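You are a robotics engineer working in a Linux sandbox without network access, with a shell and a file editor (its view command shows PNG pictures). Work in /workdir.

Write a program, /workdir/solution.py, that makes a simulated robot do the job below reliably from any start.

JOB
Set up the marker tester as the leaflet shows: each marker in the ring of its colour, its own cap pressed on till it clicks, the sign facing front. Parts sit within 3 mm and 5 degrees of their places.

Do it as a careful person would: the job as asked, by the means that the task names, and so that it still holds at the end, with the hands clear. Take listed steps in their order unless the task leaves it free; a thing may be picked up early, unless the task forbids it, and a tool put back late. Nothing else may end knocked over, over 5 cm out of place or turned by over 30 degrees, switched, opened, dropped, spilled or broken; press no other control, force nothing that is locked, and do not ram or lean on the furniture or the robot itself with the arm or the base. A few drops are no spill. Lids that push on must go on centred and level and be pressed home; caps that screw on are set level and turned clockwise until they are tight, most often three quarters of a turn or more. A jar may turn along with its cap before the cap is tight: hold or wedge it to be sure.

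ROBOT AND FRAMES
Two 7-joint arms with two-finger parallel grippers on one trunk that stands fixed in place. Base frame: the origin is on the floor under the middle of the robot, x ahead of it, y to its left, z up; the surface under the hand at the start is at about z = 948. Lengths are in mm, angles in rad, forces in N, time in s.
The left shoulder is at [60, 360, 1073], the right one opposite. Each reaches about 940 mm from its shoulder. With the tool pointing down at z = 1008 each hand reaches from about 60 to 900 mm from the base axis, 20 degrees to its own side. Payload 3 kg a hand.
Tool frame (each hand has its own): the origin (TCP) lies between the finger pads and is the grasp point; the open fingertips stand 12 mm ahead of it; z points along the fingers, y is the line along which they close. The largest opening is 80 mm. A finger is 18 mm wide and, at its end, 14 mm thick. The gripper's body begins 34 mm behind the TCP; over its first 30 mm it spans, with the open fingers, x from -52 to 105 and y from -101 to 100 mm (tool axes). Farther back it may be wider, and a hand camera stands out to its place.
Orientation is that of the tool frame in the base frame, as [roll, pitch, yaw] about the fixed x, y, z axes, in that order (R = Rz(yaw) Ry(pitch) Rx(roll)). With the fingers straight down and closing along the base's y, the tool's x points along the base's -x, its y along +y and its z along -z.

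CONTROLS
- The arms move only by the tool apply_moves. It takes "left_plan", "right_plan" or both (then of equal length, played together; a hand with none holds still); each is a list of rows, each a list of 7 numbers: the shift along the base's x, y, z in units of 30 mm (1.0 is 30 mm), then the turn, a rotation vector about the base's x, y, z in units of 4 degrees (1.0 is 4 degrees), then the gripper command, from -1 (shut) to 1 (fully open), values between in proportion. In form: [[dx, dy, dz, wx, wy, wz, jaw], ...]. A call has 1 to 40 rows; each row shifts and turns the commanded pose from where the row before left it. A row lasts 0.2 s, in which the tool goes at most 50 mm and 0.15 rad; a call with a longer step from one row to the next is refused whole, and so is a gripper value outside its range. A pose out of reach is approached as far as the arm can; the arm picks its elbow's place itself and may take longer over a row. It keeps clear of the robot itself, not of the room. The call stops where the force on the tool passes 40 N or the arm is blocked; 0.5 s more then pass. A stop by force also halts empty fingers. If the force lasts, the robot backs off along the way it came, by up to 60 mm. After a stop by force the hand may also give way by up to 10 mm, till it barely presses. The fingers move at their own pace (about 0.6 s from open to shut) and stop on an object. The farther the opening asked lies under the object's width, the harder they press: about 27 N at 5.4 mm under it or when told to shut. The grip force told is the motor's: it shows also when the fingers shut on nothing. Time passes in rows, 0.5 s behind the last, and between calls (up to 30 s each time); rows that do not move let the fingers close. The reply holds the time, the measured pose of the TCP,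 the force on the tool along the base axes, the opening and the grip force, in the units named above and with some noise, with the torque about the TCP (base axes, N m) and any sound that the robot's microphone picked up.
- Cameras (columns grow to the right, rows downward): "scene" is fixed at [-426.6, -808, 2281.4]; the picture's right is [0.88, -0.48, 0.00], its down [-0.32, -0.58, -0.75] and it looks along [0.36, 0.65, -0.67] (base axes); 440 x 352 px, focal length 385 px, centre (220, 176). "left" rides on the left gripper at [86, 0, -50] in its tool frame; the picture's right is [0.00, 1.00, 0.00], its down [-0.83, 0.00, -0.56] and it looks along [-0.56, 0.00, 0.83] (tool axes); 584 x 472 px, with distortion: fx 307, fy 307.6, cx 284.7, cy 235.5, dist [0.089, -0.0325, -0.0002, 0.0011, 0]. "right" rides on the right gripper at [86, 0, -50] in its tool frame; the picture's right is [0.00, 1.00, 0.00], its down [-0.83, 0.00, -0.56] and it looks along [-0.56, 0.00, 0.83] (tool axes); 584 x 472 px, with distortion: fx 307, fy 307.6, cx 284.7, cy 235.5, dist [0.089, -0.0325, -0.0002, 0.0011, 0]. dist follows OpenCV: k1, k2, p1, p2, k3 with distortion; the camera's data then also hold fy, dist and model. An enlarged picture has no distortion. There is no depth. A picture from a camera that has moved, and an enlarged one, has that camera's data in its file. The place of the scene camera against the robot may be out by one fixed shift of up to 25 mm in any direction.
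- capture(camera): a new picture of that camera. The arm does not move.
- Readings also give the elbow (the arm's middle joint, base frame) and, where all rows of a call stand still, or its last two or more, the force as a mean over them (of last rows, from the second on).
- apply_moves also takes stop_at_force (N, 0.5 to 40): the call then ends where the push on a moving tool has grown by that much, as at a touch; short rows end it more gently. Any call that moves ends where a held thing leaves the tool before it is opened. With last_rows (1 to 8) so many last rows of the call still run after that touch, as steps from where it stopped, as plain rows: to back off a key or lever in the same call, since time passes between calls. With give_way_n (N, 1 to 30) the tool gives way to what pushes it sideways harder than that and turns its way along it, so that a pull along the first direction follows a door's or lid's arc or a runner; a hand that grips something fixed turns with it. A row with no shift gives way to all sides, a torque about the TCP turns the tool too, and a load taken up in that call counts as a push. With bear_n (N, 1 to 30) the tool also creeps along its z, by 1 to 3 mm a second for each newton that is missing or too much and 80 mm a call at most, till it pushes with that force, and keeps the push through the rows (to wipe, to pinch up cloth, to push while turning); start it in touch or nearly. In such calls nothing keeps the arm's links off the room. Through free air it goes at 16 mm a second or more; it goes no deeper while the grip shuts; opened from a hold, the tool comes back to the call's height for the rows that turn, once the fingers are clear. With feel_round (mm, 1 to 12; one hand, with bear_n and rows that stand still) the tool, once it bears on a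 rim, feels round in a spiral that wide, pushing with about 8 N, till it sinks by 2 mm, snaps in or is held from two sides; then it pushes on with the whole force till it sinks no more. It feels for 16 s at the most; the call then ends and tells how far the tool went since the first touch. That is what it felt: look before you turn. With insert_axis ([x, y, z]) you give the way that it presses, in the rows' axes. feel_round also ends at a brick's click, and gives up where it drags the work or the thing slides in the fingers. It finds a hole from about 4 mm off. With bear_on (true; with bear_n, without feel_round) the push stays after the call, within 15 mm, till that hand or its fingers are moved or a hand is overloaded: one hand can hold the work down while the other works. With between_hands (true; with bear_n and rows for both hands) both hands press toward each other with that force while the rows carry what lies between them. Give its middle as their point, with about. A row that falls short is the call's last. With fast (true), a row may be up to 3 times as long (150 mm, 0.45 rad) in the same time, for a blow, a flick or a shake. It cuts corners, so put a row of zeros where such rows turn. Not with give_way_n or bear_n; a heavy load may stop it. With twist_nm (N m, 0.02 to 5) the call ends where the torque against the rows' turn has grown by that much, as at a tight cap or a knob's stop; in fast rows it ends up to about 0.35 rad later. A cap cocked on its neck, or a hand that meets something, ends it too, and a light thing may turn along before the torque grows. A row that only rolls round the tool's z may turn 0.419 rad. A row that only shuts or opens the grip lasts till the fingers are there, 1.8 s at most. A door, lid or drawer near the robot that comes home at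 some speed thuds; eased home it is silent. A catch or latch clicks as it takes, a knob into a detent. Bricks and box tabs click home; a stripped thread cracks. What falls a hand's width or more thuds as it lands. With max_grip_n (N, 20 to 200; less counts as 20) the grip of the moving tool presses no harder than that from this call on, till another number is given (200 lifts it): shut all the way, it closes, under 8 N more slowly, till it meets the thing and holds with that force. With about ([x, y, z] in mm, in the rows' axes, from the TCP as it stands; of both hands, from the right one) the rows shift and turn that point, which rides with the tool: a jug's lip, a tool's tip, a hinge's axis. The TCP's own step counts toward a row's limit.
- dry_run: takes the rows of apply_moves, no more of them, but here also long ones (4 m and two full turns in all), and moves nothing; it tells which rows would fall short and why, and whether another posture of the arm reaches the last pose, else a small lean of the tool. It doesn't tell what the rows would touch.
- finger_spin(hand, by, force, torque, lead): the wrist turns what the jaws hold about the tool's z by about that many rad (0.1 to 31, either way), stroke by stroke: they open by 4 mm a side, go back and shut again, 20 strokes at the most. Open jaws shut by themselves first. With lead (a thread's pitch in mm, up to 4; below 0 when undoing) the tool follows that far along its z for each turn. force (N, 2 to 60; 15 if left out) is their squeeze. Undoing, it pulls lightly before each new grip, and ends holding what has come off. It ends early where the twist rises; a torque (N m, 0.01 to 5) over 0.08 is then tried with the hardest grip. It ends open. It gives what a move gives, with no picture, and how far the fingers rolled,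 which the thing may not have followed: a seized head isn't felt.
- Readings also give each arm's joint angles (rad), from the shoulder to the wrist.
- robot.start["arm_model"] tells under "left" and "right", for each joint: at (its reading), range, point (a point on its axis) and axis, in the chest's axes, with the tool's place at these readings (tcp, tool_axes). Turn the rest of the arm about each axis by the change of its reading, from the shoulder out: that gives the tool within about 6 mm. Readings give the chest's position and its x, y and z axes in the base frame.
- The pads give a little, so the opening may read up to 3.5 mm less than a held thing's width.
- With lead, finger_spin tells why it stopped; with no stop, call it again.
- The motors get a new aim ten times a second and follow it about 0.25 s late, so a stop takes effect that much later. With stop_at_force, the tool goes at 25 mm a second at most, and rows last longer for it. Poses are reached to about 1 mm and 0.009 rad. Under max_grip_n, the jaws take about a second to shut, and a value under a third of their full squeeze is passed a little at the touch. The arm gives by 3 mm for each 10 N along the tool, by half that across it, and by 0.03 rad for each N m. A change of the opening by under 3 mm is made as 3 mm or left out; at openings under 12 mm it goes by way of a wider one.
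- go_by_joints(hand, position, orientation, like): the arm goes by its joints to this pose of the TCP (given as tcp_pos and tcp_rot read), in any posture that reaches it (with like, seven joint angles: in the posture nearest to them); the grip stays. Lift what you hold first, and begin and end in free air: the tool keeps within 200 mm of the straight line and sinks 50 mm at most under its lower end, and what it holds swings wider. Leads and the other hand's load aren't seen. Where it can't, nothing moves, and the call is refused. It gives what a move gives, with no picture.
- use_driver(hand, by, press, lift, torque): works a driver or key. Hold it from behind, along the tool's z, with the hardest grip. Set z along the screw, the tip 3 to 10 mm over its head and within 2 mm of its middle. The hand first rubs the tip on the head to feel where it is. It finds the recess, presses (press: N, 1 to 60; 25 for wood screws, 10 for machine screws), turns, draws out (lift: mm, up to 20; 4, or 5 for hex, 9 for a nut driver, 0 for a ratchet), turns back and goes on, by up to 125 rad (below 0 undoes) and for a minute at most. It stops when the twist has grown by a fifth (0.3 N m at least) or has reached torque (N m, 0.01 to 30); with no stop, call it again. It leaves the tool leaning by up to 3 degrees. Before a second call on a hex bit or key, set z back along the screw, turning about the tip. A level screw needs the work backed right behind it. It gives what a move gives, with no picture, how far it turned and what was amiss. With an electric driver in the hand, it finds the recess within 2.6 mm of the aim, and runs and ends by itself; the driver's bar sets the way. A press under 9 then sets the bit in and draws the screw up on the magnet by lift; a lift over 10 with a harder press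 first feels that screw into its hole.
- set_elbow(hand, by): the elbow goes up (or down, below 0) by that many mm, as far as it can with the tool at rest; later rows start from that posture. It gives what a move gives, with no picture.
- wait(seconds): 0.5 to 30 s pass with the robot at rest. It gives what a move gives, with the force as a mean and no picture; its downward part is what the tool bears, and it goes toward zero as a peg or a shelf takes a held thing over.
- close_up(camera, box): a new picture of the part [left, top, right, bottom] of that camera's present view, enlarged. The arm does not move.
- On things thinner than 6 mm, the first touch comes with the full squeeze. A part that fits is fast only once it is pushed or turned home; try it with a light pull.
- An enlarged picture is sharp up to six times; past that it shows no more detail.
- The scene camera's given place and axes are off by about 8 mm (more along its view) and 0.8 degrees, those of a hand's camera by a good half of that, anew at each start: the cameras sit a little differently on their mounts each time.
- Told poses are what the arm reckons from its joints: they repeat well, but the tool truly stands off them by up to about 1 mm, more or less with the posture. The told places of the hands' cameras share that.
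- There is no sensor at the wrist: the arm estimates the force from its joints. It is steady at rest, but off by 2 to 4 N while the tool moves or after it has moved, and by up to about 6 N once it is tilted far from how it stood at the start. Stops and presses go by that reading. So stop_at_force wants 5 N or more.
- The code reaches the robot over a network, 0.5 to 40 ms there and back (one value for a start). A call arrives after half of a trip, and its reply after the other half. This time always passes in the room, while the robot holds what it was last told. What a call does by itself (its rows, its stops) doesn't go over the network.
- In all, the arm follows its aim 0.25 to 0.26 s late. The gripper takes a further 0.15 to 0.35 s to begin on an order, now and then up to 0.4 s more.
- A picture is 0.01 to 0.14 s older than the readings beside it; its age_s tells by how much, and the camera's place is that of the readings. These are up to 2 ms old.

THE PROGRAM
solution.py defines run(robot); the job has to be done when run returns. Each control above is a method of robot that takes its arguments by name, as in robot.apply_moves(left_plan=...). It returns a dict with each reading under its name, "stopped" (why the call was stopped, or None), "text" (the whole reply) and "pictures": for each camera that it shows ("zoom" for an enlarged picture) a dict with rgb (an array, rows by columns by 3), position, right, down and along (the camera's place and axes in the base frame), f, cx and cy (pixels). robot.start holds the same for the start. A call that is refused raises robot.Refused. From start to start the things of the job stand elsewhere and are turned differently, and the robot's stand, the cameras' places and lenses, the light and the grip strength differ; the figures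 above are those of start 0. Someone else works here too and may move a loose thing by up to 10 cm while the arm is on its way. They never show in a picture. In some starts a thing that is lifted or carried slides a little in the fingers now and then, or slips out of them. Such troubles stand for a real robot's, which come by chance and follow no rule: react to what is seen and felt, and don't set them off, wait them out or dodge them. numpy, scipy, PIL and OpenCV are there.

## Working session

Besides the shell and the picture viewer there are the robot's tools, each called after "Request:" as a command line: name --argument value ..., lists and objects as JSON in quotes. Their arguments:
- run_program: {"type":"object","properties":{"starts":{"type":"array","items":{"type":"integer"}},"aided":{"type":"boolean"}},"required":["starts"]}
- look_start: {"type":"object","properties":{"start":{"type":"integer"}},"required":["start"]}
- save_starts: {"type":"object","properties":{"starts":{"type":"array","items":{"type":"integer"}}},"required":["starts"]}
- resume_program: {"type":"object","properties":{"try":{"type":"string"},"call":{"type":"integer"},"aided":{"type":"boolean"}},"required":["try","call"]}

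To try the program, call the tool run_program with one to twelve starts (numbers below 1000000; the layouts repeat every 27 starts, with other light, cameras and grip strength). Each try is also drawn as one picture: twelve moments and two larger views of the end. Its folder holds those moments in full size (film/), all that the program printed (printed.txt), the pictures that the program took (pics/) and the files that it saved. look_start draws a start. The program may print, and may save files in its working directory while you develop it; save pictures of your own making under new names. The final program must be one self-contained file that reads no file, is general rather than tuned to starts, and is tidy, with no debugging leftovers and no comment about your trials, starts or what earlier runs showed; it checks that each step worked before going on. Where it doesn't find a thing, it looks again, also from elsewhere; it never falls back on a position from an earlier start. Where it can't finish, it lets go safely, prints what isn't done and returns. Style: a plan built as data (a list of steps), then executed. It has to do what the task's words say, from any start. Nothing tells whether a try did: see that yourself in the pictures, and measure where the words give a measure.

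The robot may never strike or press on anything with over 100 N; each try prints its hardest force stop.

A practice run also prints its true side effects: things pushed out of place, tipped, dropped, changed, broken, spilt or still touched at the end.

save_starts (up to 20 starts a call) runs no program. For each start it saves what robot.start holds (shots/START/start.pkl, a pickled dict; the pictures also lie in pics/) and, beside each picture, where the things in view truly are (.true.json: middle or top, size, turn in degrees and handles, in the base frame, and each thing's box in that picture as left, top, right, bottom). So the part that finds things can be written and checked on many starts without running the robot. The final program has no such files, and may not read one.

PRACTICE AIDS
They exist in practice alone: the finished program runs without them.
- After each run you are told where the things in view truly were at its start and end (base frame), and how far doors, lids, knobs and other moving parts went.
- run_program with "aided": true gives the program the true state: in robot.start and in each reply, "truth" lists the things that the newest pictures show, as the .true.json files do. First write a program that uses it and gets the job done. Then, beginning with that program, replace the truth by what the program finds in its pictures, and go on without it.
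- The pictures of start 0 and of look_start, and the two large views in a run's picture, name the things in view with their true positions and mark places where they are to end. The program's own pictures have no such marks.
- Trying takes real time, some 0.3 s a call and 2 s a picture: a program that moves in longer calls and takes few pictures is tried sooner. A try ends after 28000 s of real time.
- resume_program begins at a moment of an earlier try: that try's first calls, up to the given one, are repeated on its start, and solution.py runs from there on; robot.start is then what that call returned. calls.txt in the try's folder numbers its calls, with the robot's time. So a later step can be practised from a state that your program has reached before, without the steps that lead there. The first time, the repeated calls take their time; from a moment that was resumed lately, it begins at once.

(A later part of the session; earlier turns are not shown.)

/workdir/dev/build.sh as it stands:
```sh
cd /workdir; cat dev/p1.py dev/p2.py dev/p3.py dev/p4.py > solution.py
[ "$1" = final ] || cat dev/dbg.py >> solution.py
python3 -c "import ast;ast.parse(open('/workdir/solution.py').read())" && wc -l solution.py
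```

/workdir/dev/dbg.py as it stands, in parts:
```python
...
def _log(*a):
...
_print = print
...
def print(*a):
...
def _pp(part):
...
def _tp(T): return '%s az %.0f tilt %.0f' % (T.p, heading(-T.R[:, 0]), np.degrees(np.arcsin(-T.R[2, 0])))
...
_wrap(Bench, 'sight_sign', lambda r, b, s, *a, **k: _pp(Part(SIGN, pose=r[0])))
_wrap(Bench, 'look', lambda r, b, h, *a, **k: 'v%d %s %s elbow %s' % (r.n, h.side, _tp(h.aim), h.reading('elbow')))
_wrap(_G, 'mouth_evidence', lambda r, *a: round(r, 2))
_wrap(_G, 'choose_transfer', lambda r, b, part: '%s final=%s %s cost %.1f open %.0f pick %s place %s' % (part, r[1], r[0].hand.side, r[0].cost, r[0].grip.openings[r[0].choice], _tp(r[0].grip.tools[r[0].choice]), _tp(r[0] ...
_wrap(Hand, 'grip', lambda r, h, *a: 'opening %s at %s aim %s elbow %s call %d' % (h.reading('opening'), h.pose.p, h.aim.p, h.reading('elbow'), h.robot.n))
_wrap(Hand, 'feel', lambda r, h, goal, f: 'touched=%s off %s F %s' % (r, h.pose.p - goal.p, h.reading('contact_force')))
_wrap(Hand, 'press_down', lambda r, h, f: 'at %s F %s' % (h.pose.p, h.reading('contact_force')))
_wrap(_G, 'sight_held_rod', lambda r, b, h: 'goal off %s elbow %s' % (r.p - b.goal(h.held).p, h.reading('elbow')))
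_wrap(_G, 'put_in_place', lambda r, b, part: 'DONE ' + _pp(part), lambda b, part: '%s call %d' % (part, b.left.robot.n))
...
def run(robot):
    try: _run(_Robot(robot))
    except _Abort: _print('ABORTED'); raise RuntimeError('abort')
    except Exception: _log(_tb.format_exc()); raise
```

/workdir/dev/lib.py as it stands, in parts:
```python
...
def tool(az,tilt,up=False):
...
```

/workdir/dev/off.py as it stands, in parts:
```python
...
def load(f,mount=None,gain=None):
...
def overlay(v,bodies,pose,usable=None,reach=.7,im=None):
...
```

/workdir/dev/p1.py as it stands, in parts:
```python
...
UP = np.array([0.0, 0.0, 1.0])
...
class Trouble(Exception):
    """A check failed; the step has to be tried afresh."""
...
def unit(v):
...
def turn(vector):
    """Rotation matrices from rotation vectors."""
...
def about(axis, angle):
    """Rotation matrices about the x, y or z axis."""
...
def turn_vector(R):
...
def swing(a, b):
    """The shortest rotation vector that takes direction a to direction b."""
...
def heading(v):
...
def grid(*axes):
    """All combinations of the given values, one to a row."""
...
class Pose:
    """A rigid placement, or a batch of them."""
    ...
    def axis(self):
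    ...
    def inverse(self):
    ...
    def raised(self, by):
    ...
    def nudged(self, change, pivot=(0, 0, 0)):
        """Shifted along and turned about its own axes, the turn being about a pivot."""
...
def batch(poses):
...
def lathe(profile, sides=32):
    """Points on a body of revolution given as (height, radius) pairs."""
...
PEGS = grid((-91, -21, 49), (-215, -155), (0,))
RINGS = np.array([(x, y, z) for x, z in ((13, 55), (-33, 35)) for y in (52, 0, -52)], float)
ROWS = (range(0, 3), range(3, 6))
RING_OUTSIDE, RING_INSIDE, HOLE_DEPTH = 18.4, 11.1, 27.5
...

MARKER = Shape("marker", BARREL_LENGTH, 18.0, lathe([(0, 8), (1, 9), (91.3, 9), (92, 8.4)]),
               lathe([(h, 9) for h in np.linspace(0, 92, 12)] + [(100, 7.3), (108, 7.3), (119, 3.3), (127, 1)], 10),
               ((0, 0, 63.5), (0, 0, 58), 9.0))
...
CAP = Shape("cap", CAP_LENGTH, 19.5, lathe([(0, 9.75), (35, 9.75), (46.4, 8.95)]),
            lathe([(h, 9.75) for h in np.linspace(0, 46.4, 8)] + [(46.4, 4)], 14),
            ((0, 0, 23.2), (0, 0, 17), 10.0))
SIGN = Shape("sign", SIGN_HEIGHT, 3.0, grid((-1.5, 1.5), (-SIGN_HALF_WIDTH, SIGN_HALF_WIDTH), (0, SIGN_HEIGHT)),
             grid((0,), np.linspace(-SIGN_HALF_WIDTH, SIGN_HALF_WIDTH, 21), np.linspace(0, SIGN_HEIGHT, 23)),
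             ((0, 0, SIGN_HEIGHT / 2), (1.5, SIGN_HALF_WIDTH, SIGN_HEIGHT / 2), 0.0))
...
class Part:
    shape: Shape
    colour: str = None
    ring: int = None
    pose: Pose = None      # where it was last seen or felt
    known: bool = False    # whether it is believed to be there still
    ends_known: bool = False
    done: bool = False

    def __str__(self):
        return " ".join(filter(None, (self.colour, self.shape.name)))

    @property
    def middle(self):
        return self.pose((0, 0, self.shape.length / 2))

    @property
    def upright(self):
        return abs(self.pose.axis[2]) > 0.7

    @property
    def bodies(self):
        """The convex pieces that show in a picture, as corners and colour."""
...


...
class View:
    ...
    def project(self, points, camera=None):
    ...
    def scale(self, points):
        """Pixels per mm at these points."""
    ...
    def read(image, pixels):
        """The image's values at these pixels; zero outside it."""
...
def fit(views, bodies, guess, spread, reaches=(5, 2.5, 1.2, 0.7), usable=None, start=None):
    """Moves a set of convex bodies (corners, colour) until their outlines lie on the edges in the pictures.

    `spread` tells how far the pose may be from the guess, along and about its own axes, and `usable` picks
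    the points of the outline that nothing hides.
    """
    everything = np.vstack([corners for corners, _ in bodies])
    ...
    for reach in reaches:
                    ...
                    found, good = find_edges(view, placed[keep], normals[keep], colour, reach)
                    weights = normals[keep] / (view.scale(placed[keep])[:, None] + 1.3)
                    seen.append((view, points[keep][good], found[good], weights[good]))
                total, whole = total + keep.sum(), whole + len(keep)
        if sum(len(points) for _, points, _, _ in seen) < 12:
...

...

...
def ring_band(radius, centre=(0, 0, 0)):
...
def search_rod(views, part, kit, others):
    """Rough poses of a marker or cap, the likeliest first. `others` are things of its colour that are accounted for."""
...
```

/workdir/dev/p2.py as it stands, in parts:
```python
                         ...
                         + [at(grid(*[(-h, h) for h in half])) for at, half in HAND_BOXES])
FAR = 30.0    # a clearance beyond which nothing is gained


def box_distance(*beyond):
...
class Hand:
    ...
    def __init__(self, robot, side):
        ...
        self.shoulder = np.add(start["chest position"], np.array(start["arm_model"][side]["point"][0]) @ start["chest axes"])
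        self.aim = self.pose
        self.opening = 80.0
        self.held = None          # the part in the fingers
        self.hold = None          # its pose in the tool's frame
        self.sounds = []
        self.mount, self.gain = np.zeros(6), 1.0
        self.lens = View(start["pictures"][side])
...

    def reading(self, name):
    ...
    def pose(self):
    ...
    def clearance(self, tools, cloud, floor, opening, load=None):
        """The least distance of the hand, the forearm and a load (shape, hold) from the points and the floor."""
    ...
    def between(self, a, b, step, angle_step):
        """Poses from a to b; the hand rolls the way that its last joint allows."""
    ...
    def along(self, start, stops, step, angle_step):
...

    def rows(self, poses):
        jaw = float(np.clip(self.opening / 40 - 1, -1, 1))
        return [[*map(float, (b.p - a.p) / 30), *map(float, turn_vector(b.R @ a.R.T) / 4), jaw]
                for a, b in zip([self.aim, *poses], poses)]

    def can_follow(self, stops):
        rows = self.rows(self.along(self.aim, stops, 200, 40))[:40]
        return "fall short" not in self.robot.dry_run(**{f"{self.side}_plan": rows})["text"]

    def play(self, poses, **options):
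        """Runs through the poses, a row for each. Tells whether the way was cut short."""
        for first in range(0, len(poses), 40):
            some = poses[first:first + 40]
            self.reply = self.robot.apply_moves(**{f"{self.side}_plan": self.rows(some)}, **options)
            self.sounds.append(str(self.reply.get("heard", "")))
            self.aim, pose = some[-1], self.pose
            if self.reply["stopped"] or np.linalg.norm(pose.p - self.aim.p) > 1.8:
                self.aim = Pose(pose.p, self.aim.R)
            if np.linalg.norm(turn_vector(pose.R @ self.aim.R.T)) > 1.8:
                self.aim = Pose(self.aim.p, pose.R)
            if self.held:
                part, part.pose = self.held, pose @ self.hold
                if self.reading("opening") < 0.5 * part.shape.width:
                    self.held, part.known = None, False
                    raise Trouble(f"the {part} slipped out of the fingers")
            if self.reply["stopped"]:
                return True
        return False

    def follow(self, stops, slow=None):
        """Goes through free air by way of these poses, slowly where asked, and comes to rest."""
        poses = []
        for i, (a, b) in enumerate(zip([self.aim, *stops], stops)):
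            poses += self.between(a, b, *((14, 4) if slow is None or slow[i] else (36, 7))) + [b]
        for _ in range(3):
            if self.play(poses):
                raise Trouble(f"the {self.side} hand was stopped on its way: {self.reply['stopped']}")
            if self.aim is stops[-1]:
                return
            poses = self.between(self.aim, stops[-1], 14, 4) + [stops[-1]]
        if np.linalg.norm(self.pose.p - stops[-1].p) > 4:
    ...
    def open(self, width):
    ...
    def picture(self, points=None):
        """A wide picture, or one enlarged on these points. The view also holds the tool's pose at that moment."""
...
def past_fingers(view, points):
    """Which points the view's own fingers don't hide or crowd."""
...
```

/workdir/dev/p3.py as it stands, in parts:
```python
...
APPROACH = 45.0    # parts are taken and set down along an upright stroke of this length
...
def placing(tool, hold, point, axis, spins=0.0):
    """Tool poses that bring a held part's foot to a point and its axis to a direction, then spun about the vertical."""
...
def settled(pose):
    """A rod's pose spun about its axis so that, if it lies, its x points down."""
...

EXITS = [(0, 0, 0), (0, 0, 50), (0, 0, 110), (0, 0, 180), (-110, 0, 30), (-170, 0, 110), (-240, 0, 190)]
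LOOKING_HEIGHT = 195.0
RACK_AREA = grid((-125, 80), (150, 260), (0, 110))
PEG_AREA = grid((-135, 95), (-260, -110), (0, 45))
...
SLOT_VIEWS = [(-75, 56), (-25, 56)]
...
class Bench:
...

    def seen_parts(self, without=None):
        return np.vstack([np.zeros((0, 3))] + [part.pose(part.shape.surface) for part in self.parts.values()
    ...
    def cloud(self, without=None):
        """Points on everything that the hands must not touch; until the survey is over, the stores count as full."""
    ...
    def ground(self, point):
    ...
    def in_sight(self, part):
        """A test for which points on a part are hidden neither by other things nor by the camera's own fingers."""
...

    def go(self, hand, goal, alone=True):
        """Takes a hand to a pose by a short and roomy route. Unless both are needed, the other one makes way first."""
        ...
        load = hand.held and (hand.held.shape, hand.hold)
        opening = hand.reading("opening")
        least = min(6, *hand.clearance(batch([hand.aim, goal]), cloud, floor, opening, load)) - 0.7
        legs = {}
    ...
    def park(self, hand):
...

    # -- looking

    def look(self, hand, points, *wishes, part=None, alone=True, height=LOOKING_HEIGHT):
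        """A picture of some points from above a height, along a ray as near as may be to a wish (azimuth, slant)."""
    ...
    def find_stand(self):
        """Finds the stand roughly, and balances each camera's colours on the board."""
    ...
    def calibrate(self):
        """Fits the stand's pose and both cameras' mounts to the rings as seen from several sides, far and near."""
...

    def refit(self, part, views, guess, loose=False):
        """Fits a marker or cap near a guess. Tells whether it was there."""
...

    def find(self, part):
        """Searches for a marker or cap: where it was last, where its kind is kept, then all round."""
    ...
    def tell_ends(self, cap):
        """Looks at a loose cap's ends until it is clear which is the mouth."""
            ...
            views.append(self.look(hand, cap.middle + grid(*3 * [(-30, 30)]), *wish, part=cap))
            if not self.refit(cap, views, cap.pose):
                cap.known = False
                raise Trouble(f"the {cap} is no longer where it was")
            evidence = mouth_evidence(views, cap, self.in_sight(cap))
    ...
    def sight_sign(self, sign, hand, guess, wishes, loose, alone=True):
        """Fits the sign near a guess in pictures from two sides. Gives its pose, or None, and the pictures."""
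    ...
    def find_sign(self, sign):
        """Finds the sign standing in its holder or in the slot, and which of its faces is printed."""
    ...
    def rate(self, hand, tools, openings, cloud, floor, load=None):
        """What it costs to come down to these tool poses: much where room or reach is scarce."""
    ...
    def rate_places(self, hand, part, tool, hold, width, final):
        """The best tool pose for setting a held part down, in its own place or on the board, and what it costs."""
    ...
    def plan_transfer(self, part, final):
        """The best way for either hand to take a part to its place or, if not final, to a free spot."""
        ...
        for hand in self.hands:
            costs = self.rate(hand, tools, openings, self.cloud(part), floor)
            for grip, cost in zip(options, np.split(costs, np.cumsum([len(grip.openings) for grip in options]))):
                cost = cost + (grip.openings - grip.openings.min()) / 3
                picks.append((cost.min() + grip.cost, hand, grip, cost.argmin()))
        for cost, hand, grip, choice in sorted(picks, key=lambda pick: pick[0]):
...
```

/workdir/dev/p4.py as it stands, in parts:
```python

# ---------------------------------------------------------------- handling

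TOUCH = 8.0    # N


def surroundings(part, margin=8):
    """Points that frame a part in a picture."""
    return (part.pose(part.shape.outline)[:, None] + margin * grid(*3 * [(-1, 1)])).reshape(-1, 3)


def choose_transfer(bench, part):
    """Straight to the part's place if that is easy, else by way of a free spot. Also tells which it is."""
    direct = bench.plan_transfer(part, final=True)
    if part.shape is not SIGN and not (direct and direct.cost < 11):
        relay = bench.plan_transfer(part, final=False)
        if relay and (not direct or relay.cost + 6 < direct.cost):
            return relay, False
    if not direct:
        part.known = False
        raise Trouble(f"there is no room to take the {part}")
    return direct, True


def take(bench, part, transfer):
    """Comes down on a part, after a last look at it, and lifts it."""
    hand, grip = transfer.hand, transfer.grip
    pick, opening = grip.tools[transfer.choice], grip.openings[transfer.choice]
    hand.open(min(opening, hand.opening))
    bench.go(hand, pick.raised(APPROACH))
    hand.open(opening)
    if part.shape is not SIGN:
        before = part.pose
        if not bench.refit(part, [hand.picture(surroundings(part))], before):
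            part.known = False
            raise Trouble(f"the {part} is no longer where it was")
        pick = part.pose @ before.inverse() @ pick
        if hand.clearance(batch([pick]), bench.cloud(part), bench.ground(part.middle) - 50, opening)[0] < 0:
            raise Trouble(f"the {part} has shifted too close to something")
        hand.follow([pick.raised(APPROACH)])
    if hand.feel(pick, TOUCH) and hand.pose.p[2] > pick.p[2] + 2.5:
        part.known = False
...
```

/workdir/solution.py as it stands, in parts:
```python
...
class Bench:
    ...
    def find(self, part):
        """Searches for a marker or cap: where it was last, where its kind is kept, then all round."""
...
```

```bash
cd /workdir && python3 - <<'E'
p=open('dev/p1.py').read()
p=p.replace('''                    weights = normals[keep] / (view.scale(placed[keep])[:, None] + 1.3)
                    seen.append((view, points[keep][good], found[good], weights[good]))
''','''                    points, normals, placed = points[keep][good], normals[keep][good], placed[keep][good]
                    points[~np.isin(points[:, 2], everything[:, 2]) & (np.hypot(*points.T[:2]) < 10), :2] = 0
                    found = found[good] + view.project(pose(points)) - view.project(placed)
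                    seen.append((view, points, found, normals / (view.scale(placed)[:, None] + 1.3)))
''')
p=p.replace('''    the points of the outline that nothing hides.
''','''    the points of the outline that nothing hides. A rod's glossy flanks only tell where its axis is, not how near.
''')
p=p.replace("lathe([(0, 8), (1, 9), (91.3, 9), (92, 8.4)])","lathe([(0, 8), (1, 8.85), (91.3, 8.85), (92, 8.4)])")
open('dev/p1.py','w').write(p)
E
cat > /tmp/t8.py <<'E'
exec(open('/workdir/dev/off.py').read())
np.set_printoptions(precision=2)
ims=[]
for s,n,col,ringxy in ((3,23,'black',(754,58)),(3,26,'blue',(754,162)),(3,29,'purple',(754,110)),(3,30,'purple',(754,110)),(3,31,'purple',(754,110)),(0,24,'black',(754,8)),(0,27,'purple',(754,60)),(0,32,'blue',(754,112))):
    v=load(f'runs/012_start{s}/v{n:03d}.pkl');m=Part(MARKER,col)
    t=[t for t in v.truth if t['name']=='tester marker' and t['centre'][2]>1060]
    if not t: print(s,n,'none');continue
    t=t[0];out=[]
    for d in ((0,0,0),(2,0,1),(-2,0,-1)):
        g=Pose(np.array(t['centre'])-63.5*UP+d,about('z',heading(-v.tool.R[:,0])))
        r=fit([v],m.bodies,g,np.array([3,3,3,1,3,.01]),(3,1.5,.8,.5),past_fingers)
        out.append('%s t%.1f q%.2f'%(r.pose.p-(*ringxy,1014),turn_vector(g.R.T@r.pose.R)[1],r.quality))
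    ring=fit([v],[(lathe([(0, RING_OUTSIDE)], 64), col)],Pose((*ringxy,1014)),np.array([1.5, 1.5, 0.7, 0.7, 0.7, 0.01]), (4, 2, 1, 0.5))
    print(s,n,'true',np.array(t['centre'])-(*ringxy,1014+63.5),t['tilt'],'ring',ring.pose.p-(*ringxy,1014),'|',' '.join(out))
    ims.append(cv2.resize(overlay(v,m.bodies,r.pose,past_fingers,.5)[:,190:390],(300,708)))
cv2.imwrite('/tmp/m.png',np.hstack(ims))
for s,n,foot,col in ((3,22,(650,345,959),'black'),(3,25,(650,285,959),'blue'),(3,28,(720,345,959),'purple'),(3,24,(754,58,986.5),'black'),(3,27,(754,162,986.5),'blue'),(3,32,(754,110,986.5),'purple'),(0,22,(650,235,959),'blue')):
    v=load(f'runs/012_start{s}/v{n:03d}.pkl');m=Part(MARKER,col)
    us=lambda v,P:(P[:,2]>foot[2]+28)&past_fingers(v,P)
    print(s,n,[(r.pose((0,0,80))-foot-80*UP,np.round(turn_vector(r.pose.R),1),round(r.quality,2)) for r in (fit([v],m.bodies,Pose(foot),np.array(sp),usable=us) for sp in ((3,3,.5,1,1,.01),(4,4,3,5,5,.01)))])
E
python3 /tmp/t8.py | sed 's/np.float64//g; s/array//g'
```

```text
3 23 true [-2.   1.  16.5] 0 ring [0.46 0.2  0.65] | [-1.1   1.03 17.04] t-0.7 q0.92 [-1.52  1.29 17.05] t0.1 q0.86 [-0.94  0.97 16.97] t-1.3 q0.88
3 26 true [ 0.   1.  18.5] 0 ring [0.25 0.34 0.66] | [ 1.21  1.01 18.39] t-0.8 q0.78 [ 1.58  0.86 18.  ] t-0.2 q0.82 [-2.35  2.63 18.96] t0.5 q0.62
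3 29 true [ 0.   0.  14.5] 1 ring [-0.52  0.62  0.64] | [-3.47  0.87 14.23] t1.9 q0.81 [-0.39  0.61 14.76] t0.9 q0.89 [-2.3   0.85 14.  ] t0.4 q0.82
3 30 true [-3.   0.  17.5] 1 ring [-0.25  0.49  0.55] | [-2.97  0.08 17.5 ] t-0.4 q0.93 [-3.14  0.13 17.59] t-0.0 q0.85 [-6.45  0.55 16.64] t0.3 q0.80
3 31 true [-2.   0.  17.5] 2 ring [-0.07  0.34  0.4 ] | [-2.41  0.35 17.03] t0.0 q0.94 [-2.84  0.37 17.25] t0.9 q0.91 [-7.11  0.86 16.17] t1.5 q0.69
0 24 true [ 2.  -1.  17.5] 1 ring [ 0.34 -0.28  0.52] | [ 2.29 -2.29 17.84] t-0.3 q0.86 [ 2.05 -2.15 17.96] t0.4 q0.96 [ 2.58 -2.47 17.63] t-1.2 q0.91
0 27 true [ 0.  -1.  17.5] 1 ring [ 0.14 -0.21  0.58] | [-0.76 -0.29 17.69] t0.4 q0.80 [-0.91 -0.14 17.77] t1.0 q0.87 [-0.67 -0.38 17.61] t-0.3 q0.80
0 32 true [ 0.   1.  18.5] 1 ring [ 0.18 -0.18  0.6 ] | [-0.6   0.5  18.56] t-0.1 q0.92 [-0.67  0.57 18.66] t0.5 q0.92 [-0.61  0.44 18.54] t-0.4 q0.90
3 22 [(([ 0.89, -0.04,  0.33]), ([0.1, 0. , 0. ]), (0.94)), (([0.01, 0.38, 0.88]), ([-0.6, -1.6, -0. ]), (0.94))]
3 25 [(([ 1.09, -0.02,  0.06]), ([ 0.2, -0. ,  0. ]), (0.87)), (([0.04, 0.21, 0.41]), ([ 0.3,  0. , -0. ]), (0.95))]
3 28 [(([-1.73,  0.67,  0.39]), ([ 0.2, -0.1,  0. ]), (0.87)), (([-1.69,  0.63,  0.49]), ([-0. , -0.7,  0. ]), (0.89))]
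3 24 [(([ 0.87, -0.19,  0.49]), ([ 0.2,  0.1, -0. ]), (0.91)), (([-2.06,  1.72,  1.47]), ([-0.5, -0.9,  0. ]), (0.91))]
3 27 [(([ 2.24, -0.28,  0.23]), ([ 0.1,  0.2, -0. ]), (0.92)), (([0.6 , 0.41, 0.91]), ([-0.1, -0.1, -0. ]), (0.93))]
3 32 [(([0.22, 0.09, 0.61]), ([0.1, 0.1, 0. ]), (0.85)), (([-1.85,  0.14,  1.29]), ([ 0. , -1.6,  0. ]), (0.9))]
0 22 [(([-1.43, -1.51,  0.2 ]), ([ 0.3, -0. , -0. ]), (0.59)), (([-1.42, -1.47,  0.96]), ([ 1.1, -0.3,  0. ]), (0.56))]
```

View /tmp/m.png

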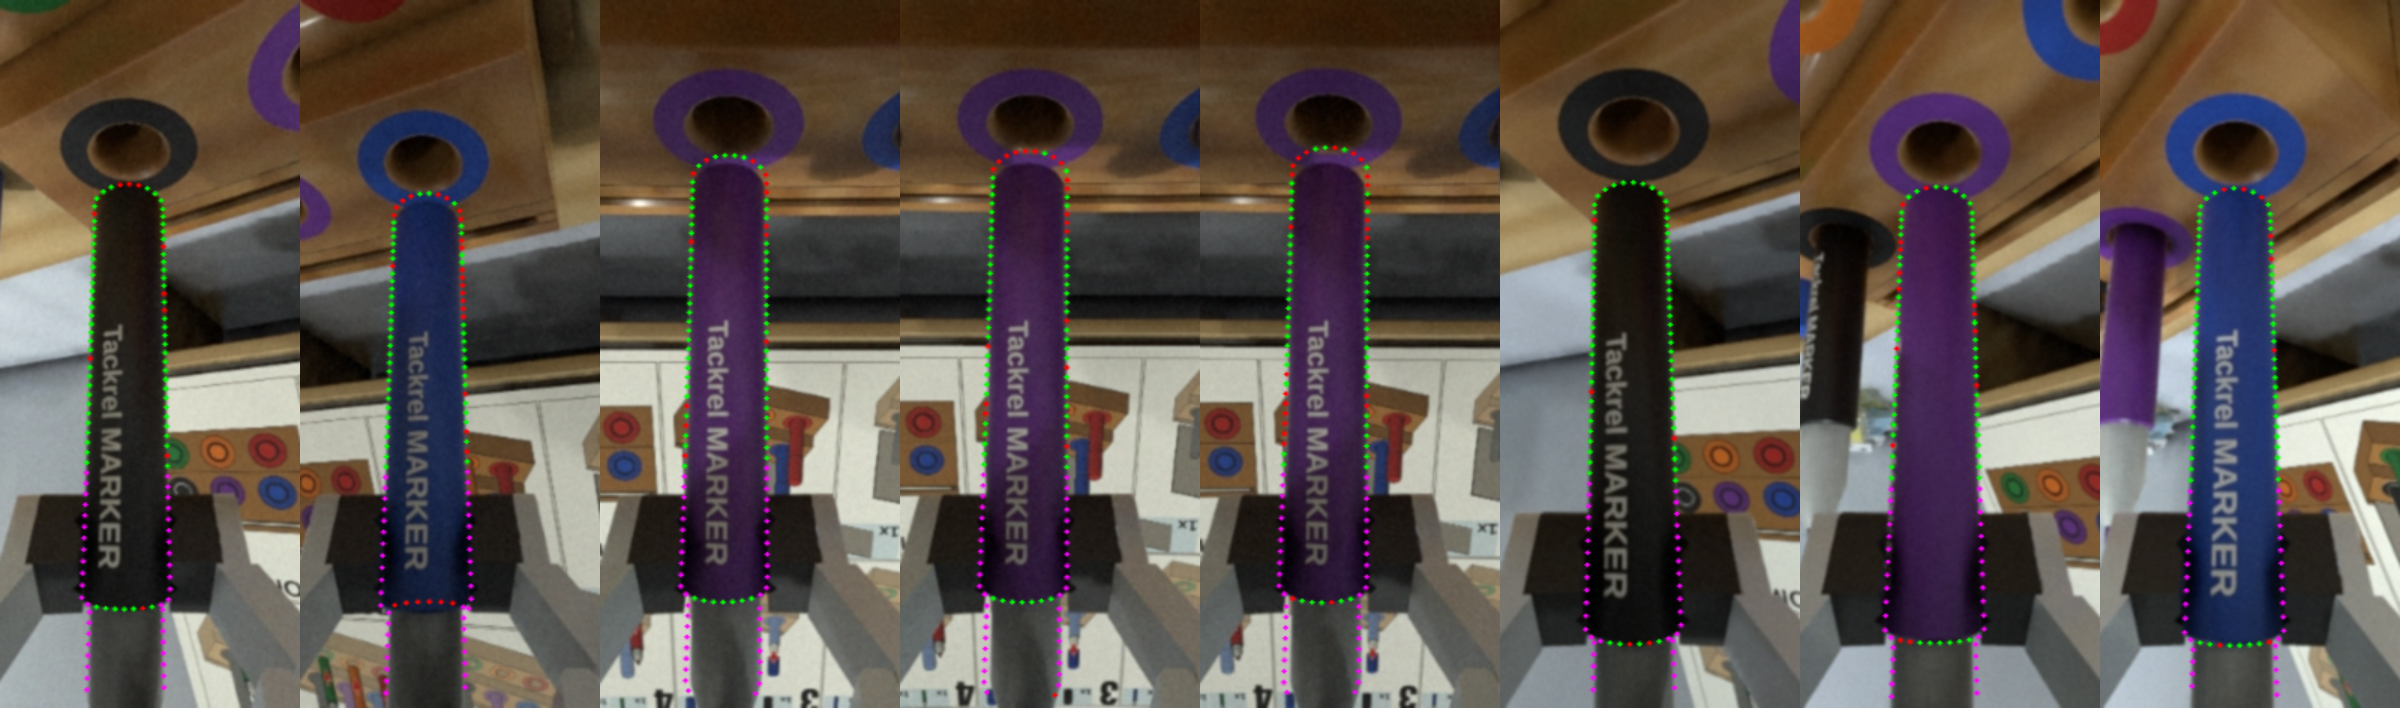

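```bash
cd /workdir && sed -n '76,92p' runs/012_start3/calls.txt | cut -c1-150; cat dev/p1.py dev/p2.py > solution.py; cat >> solution.py <<'E'

def run(robot):
    np.set_printoptions(precision=2, suppress=True)
    def pose(r): return Pose(r['left_tcp_pos'], Rotation.from_euler("xyz", r['left_tcp_rot']).as_matrix())
    r = robot.wait(seconds=1); p0 = pose(r); aim = np.zeros(3); out = []
    def mv(d, n=1, tail=0, **k):
        nonlocal aim
        d = np.array(d, float); aim = aim + d
        r = robot.apply_moves(left_plan=[[*(d / n / 30), 0, 0, 0, -1]] * n + [[0] * 6 + [-1]] * tail, **k)
        p = pose(r)
        out.append('%s%s err %s rot %s %s' % (d, 'S' if k else '', p.p - p0.p - aim, turn_vector(p.R @ p0.R.T), r['text'][r['text'].find('command'):][:60] if 'command' in r['text'] else ''))
    mv((0, 0, 20), 2); mv((0, 0, 0)); mv((0, 0, -20), 2); mv((0, 0, 0))
    for d in ((0.4, 0, 0), (0.4, 0, 0), (0.4, 0, 0), (-0.4, 0, 0), (-0.4, 0, 0), (-1, 0, 0), (0.6, 0, 0), (0, 0.5, 0), (0, 0.5, 0), (0, -1, 0)): mv(d)
    mv((0, 0, 30), 3)
    for _ in range(3): mv((0, 0, -10), 3, stop_at_force=8)
    mv((0, 0, 30), 3); mv((-60, 0, 0), 3); mv((60, 0, 0), 3); mv((0, 0, 0), 5); mv((0, 0, -30), 7, stop_at_force=8); mv((0, 0, 0), 5)
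    open('log.txt', 'w').write('\n'.join(out))
E
```

```text
76 81.3 s apply_moves
77 82.4 s apply_moves
78 83.9 s apply_moves
79 84.0 s dry_run
80 90.3 s apply_moves
81 90.3 s capture
82 91.3 s apply_moves
83 92.4 s apply_moves
84 95.1 s apply_moves
85 96.2 s apply_moves
86 97.8 s apply_moves
87 97.8 s close_up
88 98.7 s apply_moves
89 98.8 s dry_run
90 102.9 s apply_moves
91 102.9 s close_up
92 103.9 s apply_moves
```

Request:
resume_program --try "012_start3" --call 81 --aided true

```text
start 3: the program ran to its end; ended at 115 s after 25 calls; force stops 0; side effects: tester black is still touched; picture: runs/013_start3/film.png
truly, at the start (base frame, mm): tester marker middle [790.0, 285.0, 1022.0], turned -90.0 degrees; tester marker middle [720.0, 285.0, 1022.0], turned -90.0 degrees; tester marker middle [790.0, 345.0, 1022.0], turned -90.0 degrees; tester marker middle [650.0, 285.0, 1022.0], turned -90.0 degrees; tester marker middle [720.0, 345.0, 1022.0], turned -90.0 degrees; tester marker middle [650.0, 345.0, 1022.0], turned -90.0 degrees; marker sign middle [755.0, -172.0, 1046.0], turned 180.0 degrees; marker cap middle [790.0, -105.0, 982.0], turned -90.0 degrees; marker cap middle [650.0, -45.0, 982.0], turned -90.0 degrees; marker cap middle [720.0, -45.0, 982.0], turned -90.0 degrees; marker cap middle [790.0, -45.0, 982.0], turned -90.0 degrees; marker cap middle [650.0, -105.0, 982.0], turned -90.0 degrees; marker cap middle [720.0, -105.0, 982.0], turned -90.0 degrees
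truly, at the end (base frame, mm): tester marker middle [751.0, 59.0, 1095.0], turned -100.0 degrees; marker sign middle [755.0, -172.0, 1046.0], turned 180.0 degrees; marker cap middle [790.0, -105.0, 982.0], turned -90.0 degrees; marker cap middle [650.0, -45.0, 982.0], turned -90.0 degrees; marker cap middle [720.0, -45.0, 982.0], turned -90.0 degrees; marker cap middle [790.0, -45.0, 982.0], turned -90.0 degrees; marker cap middle [650.0, -105.0, 982.0], turned -90.0 degrees; marker cap middle [720.0, -105.0, 982.0], turned -90.0 degrees; wooden marker stand middle [741.0, 110.0, 986.0], turned -90.0 degrees; marker kit board middle [725.0, 110.0, 965.0], turned -90.0 degrees; marker tester leaflet middle [988.0, 170.0, 1171.0], turned -90.0 degrees; marker tester riser middle [989.0, 170.0, 993.0], turned -90.0 degrees; back panel middle [590.0, -91.0, 768.0], turned 180.0 degrees
truly, parts that move: kitchen scale tare button slides from 0 (shut) to 2 (open) mm: -0 at the start, -0 to -0 on the way, -0 at the end
```

```bash
cd /workdir && cat runs/013_start3/log.txt
```

```text
[ 0.  0. 20.] err [ 0.1 -0.2  0.2] rot [ 0.03  0.12 -0.03] 
[0. 0. 0.] err [0.  0.1 0.4] rot [-0.    0.07 -0.03] 
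[  0.   0. -20.] err [0.  0.1 0.8] rot [-0.04  0.02  0.08] 
[0. 0. 0.] err [0.  0.  0.6] rot [-0.01  0.07 -0.04] 
[0.4 0.  0. ] err [-0.4  0.   0.6] rot [-0.01  0.07 -0.04] 
[0.4 0.  0. ] err [0.1 0.  0.5] rot [-0.01  0.07 -0.04] 
[0.4 0.  0. ] err [-0.3  0.   0.6] rot [-0.01  0.07 -0.04] 
[-0.4  0.   0. ] err [0.1 0.  0.6] rot [-0.01  0.07 -0.04] 
[-0.4  0.   0. ] err [-0.4  0.2  0.7] rot [-0.01  0.07 -0.04] 
[-1.  0.  0.] err [-0.2  0.4  0.6] rot [0.07 0.02 0.04] 
[0.6 0.  0. ] err [-0.   0.3  0.5] rot [-0.01  0.07 -0.04] 
[0.  0.5 0. ] err [-0.  -0.1  0.5] rot [-0.01  0.07 -0.04] 
[0.  0.5 0. ] err [0.1 0.1 0.6] rot [-0.01  0.07 -0.04] 
[ 0. -1.  0.] err [-0.1  0.   0.4] rot [-0.01  0.07 -0.04] 
[ 0.  0. 30.] err [-0.   0.   0.6] rot [0.1  0.07 0.04] 
[  0.   0. -10.]S err [-0.1 -0.4  0.5] rot [ 0.03  0.05 -0.  ] 
[  0.   0. -10.]S err [-0.   0.3  0.4] rot [-0.04  0.02  0.08] 
[  0.   0. -10.]S err [-0.2  0.2  0.3] rot [-0.01  0.07 -0.04] 
[ 0.  0. 30.] err [-0.1 -0.1  1. ] rot [-0.01  0.07 -0.04] 
[-60.   0.   0.] err [-0.2 -0.7  0.5] rot [0.09 0.14 0.01] 
[60.  0.  0.] err [-0.3 -0.1  0.6] rot [ 0.03  0.05 -0.  ] 
[0. 0. 0.] err [-0.2  0.2  0.1] rot [ 0.03  0.05 -0.  ] 
[  0.   0. -30.]S err [-0.2  0.2  0.7] rot [ 0.03  0.05 -0.  ] 
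[0. 0. 0.] err [-0.3  0.   0.8] rot [ 0.03  0.05 -0.  ] 
```

```bash
cd /workdir && python3 - <<'E'
p=open('dev/p2.py').read()
p=p.replace("        self.aim = self.pose\n","")
old=p[p.index("    def rows(self, poses):"):p.index("    # -- looking")]
new='''    def rows(self, poses):
        jaw = float(np.clip(self.opening / 40 - 1, -1, 1))
        return [[*map(float, (b.p - a.p) / 30), *map(float, turn_vector(b.R @ a.R.T) / 4), jaw]
                for a, b in zip([self.pose, *poses], poses)]

    def can_follow(self, stops):
        rows = self.rows(self.along(self.pose, stops, 200, 40))[:40]
        return "fall short" not in self.robot.dry_run(**{f"{self.side}_plan": rows})["text"]

    def play(self, poses, **options):
        """Runs through at most 40 poses, a row for each. Tells whether the way was cut short."""
        self.reply = self.robot.apply_moves(**{f"{self.side}_plan": self.rows(poses)}, **options)
        self.clicked |= any(word in str(self.reply.get("heard")) for word in ("snap", "click"))
        if self.held:
            part, part.pose = self.held, self.pose @ self.hold
            if self.reading("opening") < 0.5 * part.shape.width:
                self.held, part.known = None, False
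                raise Trouble(f"the {part} slipped out of the fingers")
        return bool(self.reply["stopped"])

    def miss(self, goal):
        """How far the fingers, and what they might hold, are from where a goal would have them."""
        pose = self.pose
        return np.linalg.norm(pose.p - goal.p) + np.linalg.norm(turn_vector(pose.R @ goal.R.T))

    def follow(self, stops, slow=None, within=3.0):
        """Goes through free air by way of these poses, slowly where asked, and comes to rest at the last."""
        poses = []
        for i, (a, b) in enumerate(zip([self.pose, *stops], stops)):
            poses += self.between(a, b, *((14, 4) if slow is None or slow[i] else (36, 7))) + [b]
        for _ in range(len(poses) // 38 + 3):
            if self.play(poses[:38]):
                raise Trouble(f"the {self.side} hand was stopped on its way: {self.reply['stopped']}")
            if len(poses) <= 38 and self.miss(stops[-1]) < within:
                return
            poses = poses[38:] or stops[-1:]
            poses = self.between(self.pose, poses[0], 14, 4) + poses
        if self.miss(stops[-1]) > 5:
            raise Trouble(f"the {self.side} hand did not get where it was sent")

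    def rise(self, by):
        self.follow([self.pose.raised(by)], within=8)

    def feel(self, goal):
        """Creeps toward the goal. Tells whether it touched something."""
        return self.play(self.between(self.pose, goal, 4.5, 3)[:40], stop_at_force=TOUCH)

    def press_down(self, force):
        self.play([self.pose] * 8, bear_n=force, insert_axis=[0, 0, -1])

    def open(self, width):
        self.held = None
        if width != self.opening:
            self.opening = width
            self.play([self.pose])

    def grip(self, part, pick, hold, width):
        """Shuts the fingers on a part that should be about this wide; they centre it between them."""
        error, before = self.pose.inverse() @ pick, self.opening
        self.open(0.0)
        gap = self.reading("opening")
        if not max(width - 4, width / 2) < gap < width + 3:
            self.open(before)
            part.known = False
            raise Trouble(f"the fingers shut to {gap} mm on the {part}")
        self.held, self.hold = part, Pose(error.p * (1, 0, 1), about("y", turn_vector(error.R)[1])) @ hold

'''
p=p.replace(old,new)
p=p.replace("        self.sounds = []\n","        self.clicked = False      # whether a click was heard since this was last cleared\n")
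p=p.replace("FAR = 30.0    # a clearance beyond which nothing is gained\n","FAR = 30.0    # a clearance beyond which nothing is gained\nTOUCH = 8.0    # N\n")
open('dev/p2.py','w').write(p)

p=open('dev/p3.py').read()
old=p[p.index("    def go(self, hand, goal"):p.index("    # -- looking")]
new=old.replace("hand.aim","start").replace('        opening = hand.reading("opening")\n','        start, opening = hand.pose, hand.reading("opening")\n')
new=new.replace("if np.linalg.norm(start.p - rest.p) > 10:","if hand.miss(rest) > 15:")
p=p.replace(old,new)
old=p[p.index("    def refit(self"):p.index("    def find(self")]
new='''    def refit(self, part, views, guesses, slack=1.0):
        """Fits a marker or cap near the best of some guesses, with more or less slack. Tells whether it was there."""
        fits = [fit(views, part.bodies, settled(guess), slack * (STANDING_SPREAD if abs(guess.axis[2]) > 0.7 else LYING_SPREAD),
                    usable=self.in_sight(part)) for guess in guesses]
        found = max(fits, key=lambda found: found.quality)
        part.known = found.quality > (0.55 if slack > 1 else 0.45)
        if part.known:
            part.pose = settled(found.pose)
            rest = self.ground(part.middle) + part.shape.width / 2
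            if abs(part.pose.axis[2]) < 0.07 and abs(part.middle[2] - rest) < 2:
                part.pose = settled(Pose(np.append(part.pose.p[:2], rest), turn(swing(UP, part.pose.axis * (1, 1, 0)))))
        return part.known

    def confirm(self, part, views):
        """Tells whether a marker or cap is still where it was, and corrects its pose."""
        return self.refit(part, views, [part.pose @ Pose((0, 0, slide)) for slide in ((0,) if part.upright else (0, -8, 8))])

    def recognise(self, part, views):
        """Looks for a marker or cap in these pictures. Tells whether it is there."""
        others = [self.kit(ring_band(RING_OUTSIDE + 2, RINGS[part.ring]))]
        others += [other.pose(other.shape.surface) for other in self.parts.values()
                   if other.known and other.colour == part.colour]
        guesses = search_rod(views, part, self.kit, others) + [self.goal(part)]
        if any(self.refit(part, views, guesses, slack) for slack in (2.5, 10)):
            on_peg = np.linalg.norm(self.kit(PEGS) - part.pose.p, axis=1).min() < 5
            part.ends_known = part.shape is MARKER or (part.upright and on_peg) or self.in_place(part)
        return part.known

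'''
p=p.replace(old,new)
p=p.replace('''            if not self.refit(cap, views, cap.pose):
                cap.known = False
''','''            if not self.confirm(cap, views):
''')
p=p.replace('''    def seen_parts(self''','''    def in_place(self, part):
        """Whether a part's pose is that of its place. The sign, which could lean in its slot, has to stand quite upright."""
        goal = self.goal(part)
        offset = np.linalg.norm(part.middle - goal((0, 0, part.shape.length / 2)))
        if part.shape is SIGN:
            return offset < 2.5 and np.linalg.norm(turn_vector(goal.R.T @ part.pose.R)) < 1.6
        return offset < 4 and part.pose.axis[2] > np.cos(np.radians(5))

    def seen_parts(self''')
p=p.replace("EXITS = [","STANDING_SPREAD, LYING_SPREAD = np.array([[1, 1, 0.3, 0.5, 0.5, 0.01], [0.2, 1.5, 1.5, 3, 0.35, 0.01]])\nEXITS = [")
p=p.replace("picks.append((cost.min() + grip.cost, hand, grip, cost.argmin()))","picks.append((cost.min() + grip.cost + journey, hand, grip, cost.argmin()))")
p=p.replace("            costs = self.rate(hand, tools, openings, self.cloud(part), floor)\n","            costs = self.rate(hand, tools, openings, self.cloud(part), floor)\n            journey = np.linalg.norm(hand.pose.p - part.middle) / 300\n")
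open('dev/p3.py','w').write(p)

open('dev/p4.py','w').write('''

# ---------------------------------------------------------------- handling

def surroundings(part, margin=8):
    """Points that frame a part in a picture."""
    return (part.pose(part.shape.surface)[:, None] + margin * grid(*3 * [(-1, 1)])).reshape(-1, 3)


def choose_transfer(bench, part):
    """Straight to the part's place if that is easy, else by way of a free spot. Also tells which it is."""
    direct = bench.plan_transfer(part, final=True)
    if part.shape is not SIGN and not (direct and direct.cost < 12):
        relay = bench.plan_transfer(part, final=False)
        if relay and (not direct or relay.cost + 6 < direct.cost):
            return relay, False
    if not direct:
        part.known = False
        raise Trouble(f"there is no room to take the {part}")
    return direct, True


def take(bench, part, transfer):
    """Comes down on a part, after a last look at it, and shuts the fingers on it."""
    hand, grip = transfer.hand, transfer.grip
    pick, opening = grip.tools[transfer.choice], grip.openings[transfer.choice]
    bench.go(hand, pick.raised(APPROACH))
    hand.open(opening)
    if part.shape is not SIGN:
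        before = part.pose
        if not bench.confirm(part, [hand.picture(surroundings(part))]):
            raise Trouble(f"the {part} is no longer where it was")
        pick = part.pose @ before.inverse() @ pick
        if hand.clearance(batch([pick]), bench.cloud(part), bench.ground(part.middle) - 50, opening)[0] < 0:
            raise Trouble(f"the {part} has shifted too close to something")
    hand.follow([pick.raised(APPROACH)], within=1)
    if hand.feel(pick) and hand.pose.p[2] > pick.p[2] + 2.5:
        part.known = False
        raise Trouble(f"the hand met something on its way down to the {part}")
    hand.grip(part, pick, grip.hold, grip.width)


def let_go(hand):
    part = hand.held
    part.pose = part.pose if part.shape is SIGN else settled(part.pose)
    hand.open(min(hand.reading("opening") + 13, 80))
    hand.rise(APPROACH)


def set_down(bench, hand, place):
    bench.go(hand, place.raised(APPROACH))
    hand.feel(place.raised(-1.2))
    let_go(hand)


def sight_held_rod(bench, hand, place):
    """Measures in one picture how the rod sits in the fingers and where it has to go. Gives that goal."""
    part, goal = hand.held, bench.goal(hand.held)
    if part.shape is MARKER:
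        seat = Part(MARKER, part.colour, pose=goal.raised(HOLE_DEPTH))
        bodies = [(lathe([(0, RING_OUTSIDE)], 64), part.colour)]
        ray = place.R @ (hand.hold.p - hand.eye.p)
        clear_of_ring = HOLE_DEPTH + 38 * -ray[2] / np.hypot(*ray[:2])
        hand.play([place.raised(np.clip(clear_of_ring, APPROACH, APPROACH + 25))] * 2)
    else:
        seat = bench.parts[MARKER, part.ring]
        bodies = seat.bodies
    view = hand.picture(np.vstack([surroundings(part), seat.pose(bodies[0][0])]))
    guess, spread = view.tool @ hand.hold, np.array([2, 0.4, 4, 0.7, 3, 0.01])
    best = fit([view], part.bodies, guess, spread, (3, 1.5, 0.8, 0.5), past_fingers)
    for slide, tip in grid((0, -6, 6), (0, -8, 8, -16, 16)) if best.quality < 0.75 else ():
        start = guess.nudged(np.array([0, 0, slide, 0, tip, 0]), hand.hold.inverse().p)
        best = max(best, fit([view], part.bodies, start, 2 * spread, usable=past_fingers), key=lambda found: found.quality)
    if best.quality < 0.45:
        raise Trouble(f"the {part} is not seen in the fingers")
    hand.hold, part.pose = view.tool.inverse() @ best.pose, best.pose
    found = fit([view], bodies, seat.pose, np.array([1, 1, 0.5, 0.5, 0.5, 0.01]), (4, 2, 1, 0.5), bench.in_sight(seat))
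    if found.quality < 0.35:
        if part.shape is CAP:
            seat.known = seat.done = False
        raise Trouble(f"the place for the {part} is not where it was")
    return Pose((found.pose @ seat.pose.inverse() @ goal).p, goal.R)


def sight_held_sign(bench, hand):
    """Lets the other camera measure how the sign sits in the fingers."""
    other = bench.left if hand is bench.right else bench.right
    slides = [(0, y, z, tip, 0, 0) for y, z, tip in grid((0, -7, 7), (0, -7, 7), (0, -5, 5))]
    pose, _ = bench.sight_sign(hand.held, other, hand.pose @ hand.hold, SLOT_VIEWS, slides, alone=False)
    if not pose:
        raise Trouble("the sign is not seen in the fingers")
    hand.hold = hand.pose.inverse() @ pose


def insert(bench, hand, place):
    """Lowers the held part into its place, as deep as it goes under a light touch."""
    part = hand.held
    for attempt, aside in enumerate((0, 0, 1.2, -1.2, 0)):
        bench.go(hand, place.raised(APPROACH), alone=not attempt)
        if part.shape is SIGN:
            sight_held_sign(bench, hand)
            goal = bench.goal(part)
            place = (goal @ Pose((aside, 0, 0))) @ hand.hold.inverse()
        else:
            goal = sight_held_rod(bench, hand, place)
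            place = placing(place, hand.hold, goal.p + aside * unit(place.axis * (1, 1, 0)), UP)
        if bench.rate(hand, batch([place]), part.shape.width + 12, bench.cloud(part), bench.kit.p[2])[0] == np.inf:
            place, cost = bench.rate_places(hand, part, hand.pose, hand.hold, part.shape.width, final=True)
            if cost == np.inf:
                break
            continue
        hand.follow([place.raised(APPROACH)], within=0.7)
        hand.clicked = False
        hand.feel(place.raised(-2))
        if hand.clicked and part.shape is CAP or hand.pose.p[2] - place.p[2] < (10 if part.shape is CAP else 5):
            return
        hand.follow([place.raised(APPROACH)])
    part.ends_known = part.shape is not CAP
    raise Trouble(f"the {part} did not go into its place")


def finish_marker(bench, hand):
    """Lets go of a marker and looks whether it stays in its ring."""
    marker = hand.held
    let_go(hand)
    marker.pose = bench.goal(marker)
    if not (bench.confirm(marker, [hand.picture(surroundings(marker))]) and bench.in_place(marker)):
        marker.known = False
        raise Trouble(f"the {marker} does not stand in its ring")
    marker.pose = bench.goal(marker)


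def finish_cap(bench, hand):
    """Presses a cap home till it clicks, and lets go."""
    cap = hand.held
    for force in (22, 28, 30):
        if not hand.clicked:
            hand.press_down(force)
    let_go(hand)
    cap.pose, cap.known = bench.goal(cap), hand.clicked
    if not hand.clicked:
        raise Trouble(f"the {cap} did not click")


def finish_sign(bench, hand):
    """Lets go of the sign so that it stays upright in its slot, and looks whether it did."""
    sign, other = hand.held, bench.left if hand is bench.right else bench.right
    hand.open(24.0)
    leans = [(2.5 * lean, 0, 0, 0, 1.6 * lean, 0) for lean in (-1.5, 1.5)]
    pose, _ = bench.sight_sign(sign, other, bench.goal(sign), SLOT_VIEWS, leans, alone=False)
    sign.pose, sign.known = pose or sign.pose, bool(pose)
    hand.rise(APPROACH)
    if not (sign.known and bench.in_place(sign)):
        raise Trouble("the sign does not stand upright in its slot")


FINISH = {MARKER: finish_marker, CAP: finish_cap, SIGN: finish_sign}


def locate(bench, part):
    if not part.known:
        bench.find_sign(part) if part.shape is SIGN else bench.find(part)
    if not part.ends_known:
        bench.tell_ends(part)


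def put_in_place(bench, part):
    """Takes a part to its place, on the way setting it down for a better grip where that is needed."""
    for _ in range(4):
        locate(bench, part)
        there = bench.in_place(part)
        if there and part.shape is not CAP:
            return
        transfer, final = choose_transfer(bench, part)
        hand = transfer.hand
        hand.clicked = False
        take(bench, part, transfer)
        if not there:
            hand.rise(APPROACH)
            (insert if final else set_down)(bench, hand, transfer.place)
        if there or final:
            return FINISH[part.shape](bench, hand)
    raise Trouble(f"no good grip on the {part} was found")


def put_aside(bench, hand):
    """Sets a held part down: in its holder or on a free spot, or failing that right where the hand is."""
    part = hand.held
    try:
        if part.shape is SIGN:
            place = bench.holder @ hand.hold.inverse()
        else:
            place, _ = bench.rate_places(hand, part, hand.pose, hand.hold, hand.reading("opening"), final=False)
        set_down(bench, hand, place)
    except Trouble:
        for _ in range(3):
            if not hand.held or hand.feel(hand.pose.raised(-120)):
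                break
        if hand.held:
            let_go(hand)
    part.known = False


def make_safe(bench):
    """Sets down whatever is still held and lifts the hands off the work."""
    for hand in bench.hands if bench.kit else ():
        try:
            if hand.held:
                put_aside(bench, hand)
            elif hand.clearance(batch([hand.pose]), bench.cloud(), bench.kit.p[2], hand.reading("opening"))[0] < 8:
                hand.rise(25)
        except Trouble as trouble:
            print("While making safe:", trouble)


# ---------------------------------------------------------------- the plan

def survey(bench):
    """Finds the stand, calibrates the cameras, and finds the loose parts."""
    bench.find_stand()
    bench.calibrate()
    bench.find_sign(bench.parts[SIGN, None])
    for shape, hand, area, wishes in ((CAP, bench.right, PEG_AREA, ((-50, 36), (15, 30))),
                                      (MARKER, bench.left, RACK_AREA, ((-50, 36), (-15, 50)))):
        views = [bench.look(hand, bench.kit(area), wish) for wish in wishes]
        parts = [part for part in bench.parts.values() if part.shape is shape]
        for part in 2 * parts:
            if not part.known:
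                bench.recognise(part, views)
    for part in bench.parts.values():
        if not part.known:
            bench.find(part)
    bench.surveyed = True


def place_all(bench, shape, rings):
    """Puts these parts in their places, the nearest first; one that gives trouble twice waits for the others."""
    parts = [bench.parts[shape, ring] for ring in rings]
    while waiting := [part for part in parts if not part.done and part.troubles < MOST_TROUBLES
                      and (shape is not CAP or bench.parts[MARKER, part.ring].done)]:
        part = min(waiting, key=lambda part: (part.troubles // 2, part.middle[0] if part.pose else 0))
        try:
            put_in_place(bench, part)
            part.done = True
        except Trouble as trouble:
            print("Trouble:", trouble)
            part.troubles += 1
            make_safe(bench)


def withdraw(bench):
    for hand in bench.hands:
        bench.park(hand)


MOST_TROUBLES = 6
PLAN = [(survey,),
        (place_all, MARKER, ROWS[0]), (place_all, CAP, ROWS[0]),
        (place_all, MARKER, ROWS[1]), (place_all, CAP, ROWS[1]),
        (place_all, SIGN, [None]),
        (withdraw,)]


def run(robot):
    bench = Bench(robot)
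    for step, *details in PLAN:
        step(bench, *details)
    left = [str(part) for part in bench.parts.values() if not part.done]
    print("Not done: " + ", ".join(left) if left else "The marker tester is set up.")
''')
p=open('dev/p1.py').read()
p=p.replace("    done: bool = False\n","    done: bool = False\n    troubles: int = 0\n")
open('dev/p1.py','w').write(p)
p=open('dev/dbg.py').read()
p=p.replace("_tp(h.aim)","_tp(h.pose)")
p=p.replace("""'opening %s at %s aim %s elbow %s call %d' % (h.reading('opening'), h.pose.p, h.aim.p, h.reading('elbow'), h.robot.n)""","""'opening %s at %s off %s elbow %s call %d' % (h.reading('opening'), h.pose.p, h.pose.p - a[1].p, h.reading('elbow'), h.robot.n)""")
p=p.replace("lambda r, h, goal, f: 'touched","lambda r, h, goal: 'touched")
p=p.replace("lambda r, b, h: 'goal off %s elbow %s' % (r.p - b.goal(h.held).p, h.reading('elbow'))","lambda r, b, h, pl: 'goal off %s held %s' % (r.p - b.goal(h.held).p, _pp(h.held))")
p=p.replace("    except _Abort: _print('ABORTED'); raise RuntimeError('abort')\n","    except _Abort: _print('ABORTED')\n")
p=p.replace("    except Exception: _log(_tb.format_exc()); raise","    except Exception as e: _log(_tb.format_exc()); _print('CRASH', repr(e))")
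open('dev/dbg.py','w').write(p)
E
grep -n "\.aim" dev/p*.py dev/dbg.py | grep -v plancheck; sh dev/build.sh
```

```text
1496 solution.py
```

```bash
cd /workdir && python3 - <<'E'
p=open('dev/p4.py').read()
p=p.replace('''    bench.go(hand, pick.raised(APPROACH))
    hand.open(opening)
''','''    hand.open(min(opening, hand.opening))
    bench.go(hand, pick.raised(APPROACH))
    hand.open(opening)
''')
open('dev/p4.py','w').write(p)
E
sh dev/build.sh; cat > dev/lg.sh <<'E'
# lg.sh run pattern-from : compact log
grep -v "look ->" /workdir/runs/$1/log.txt | grep -v "fit f.*shift" | sed -n "/${2:-put_in_place}/,\$p" | sed 's/  */ /g; s/(True, //; s/ elbow \[[^]]*\]//; s/stopped in row/row/' | cut -c1-${3:-170}
E
```

```text
1497 solution.py
```

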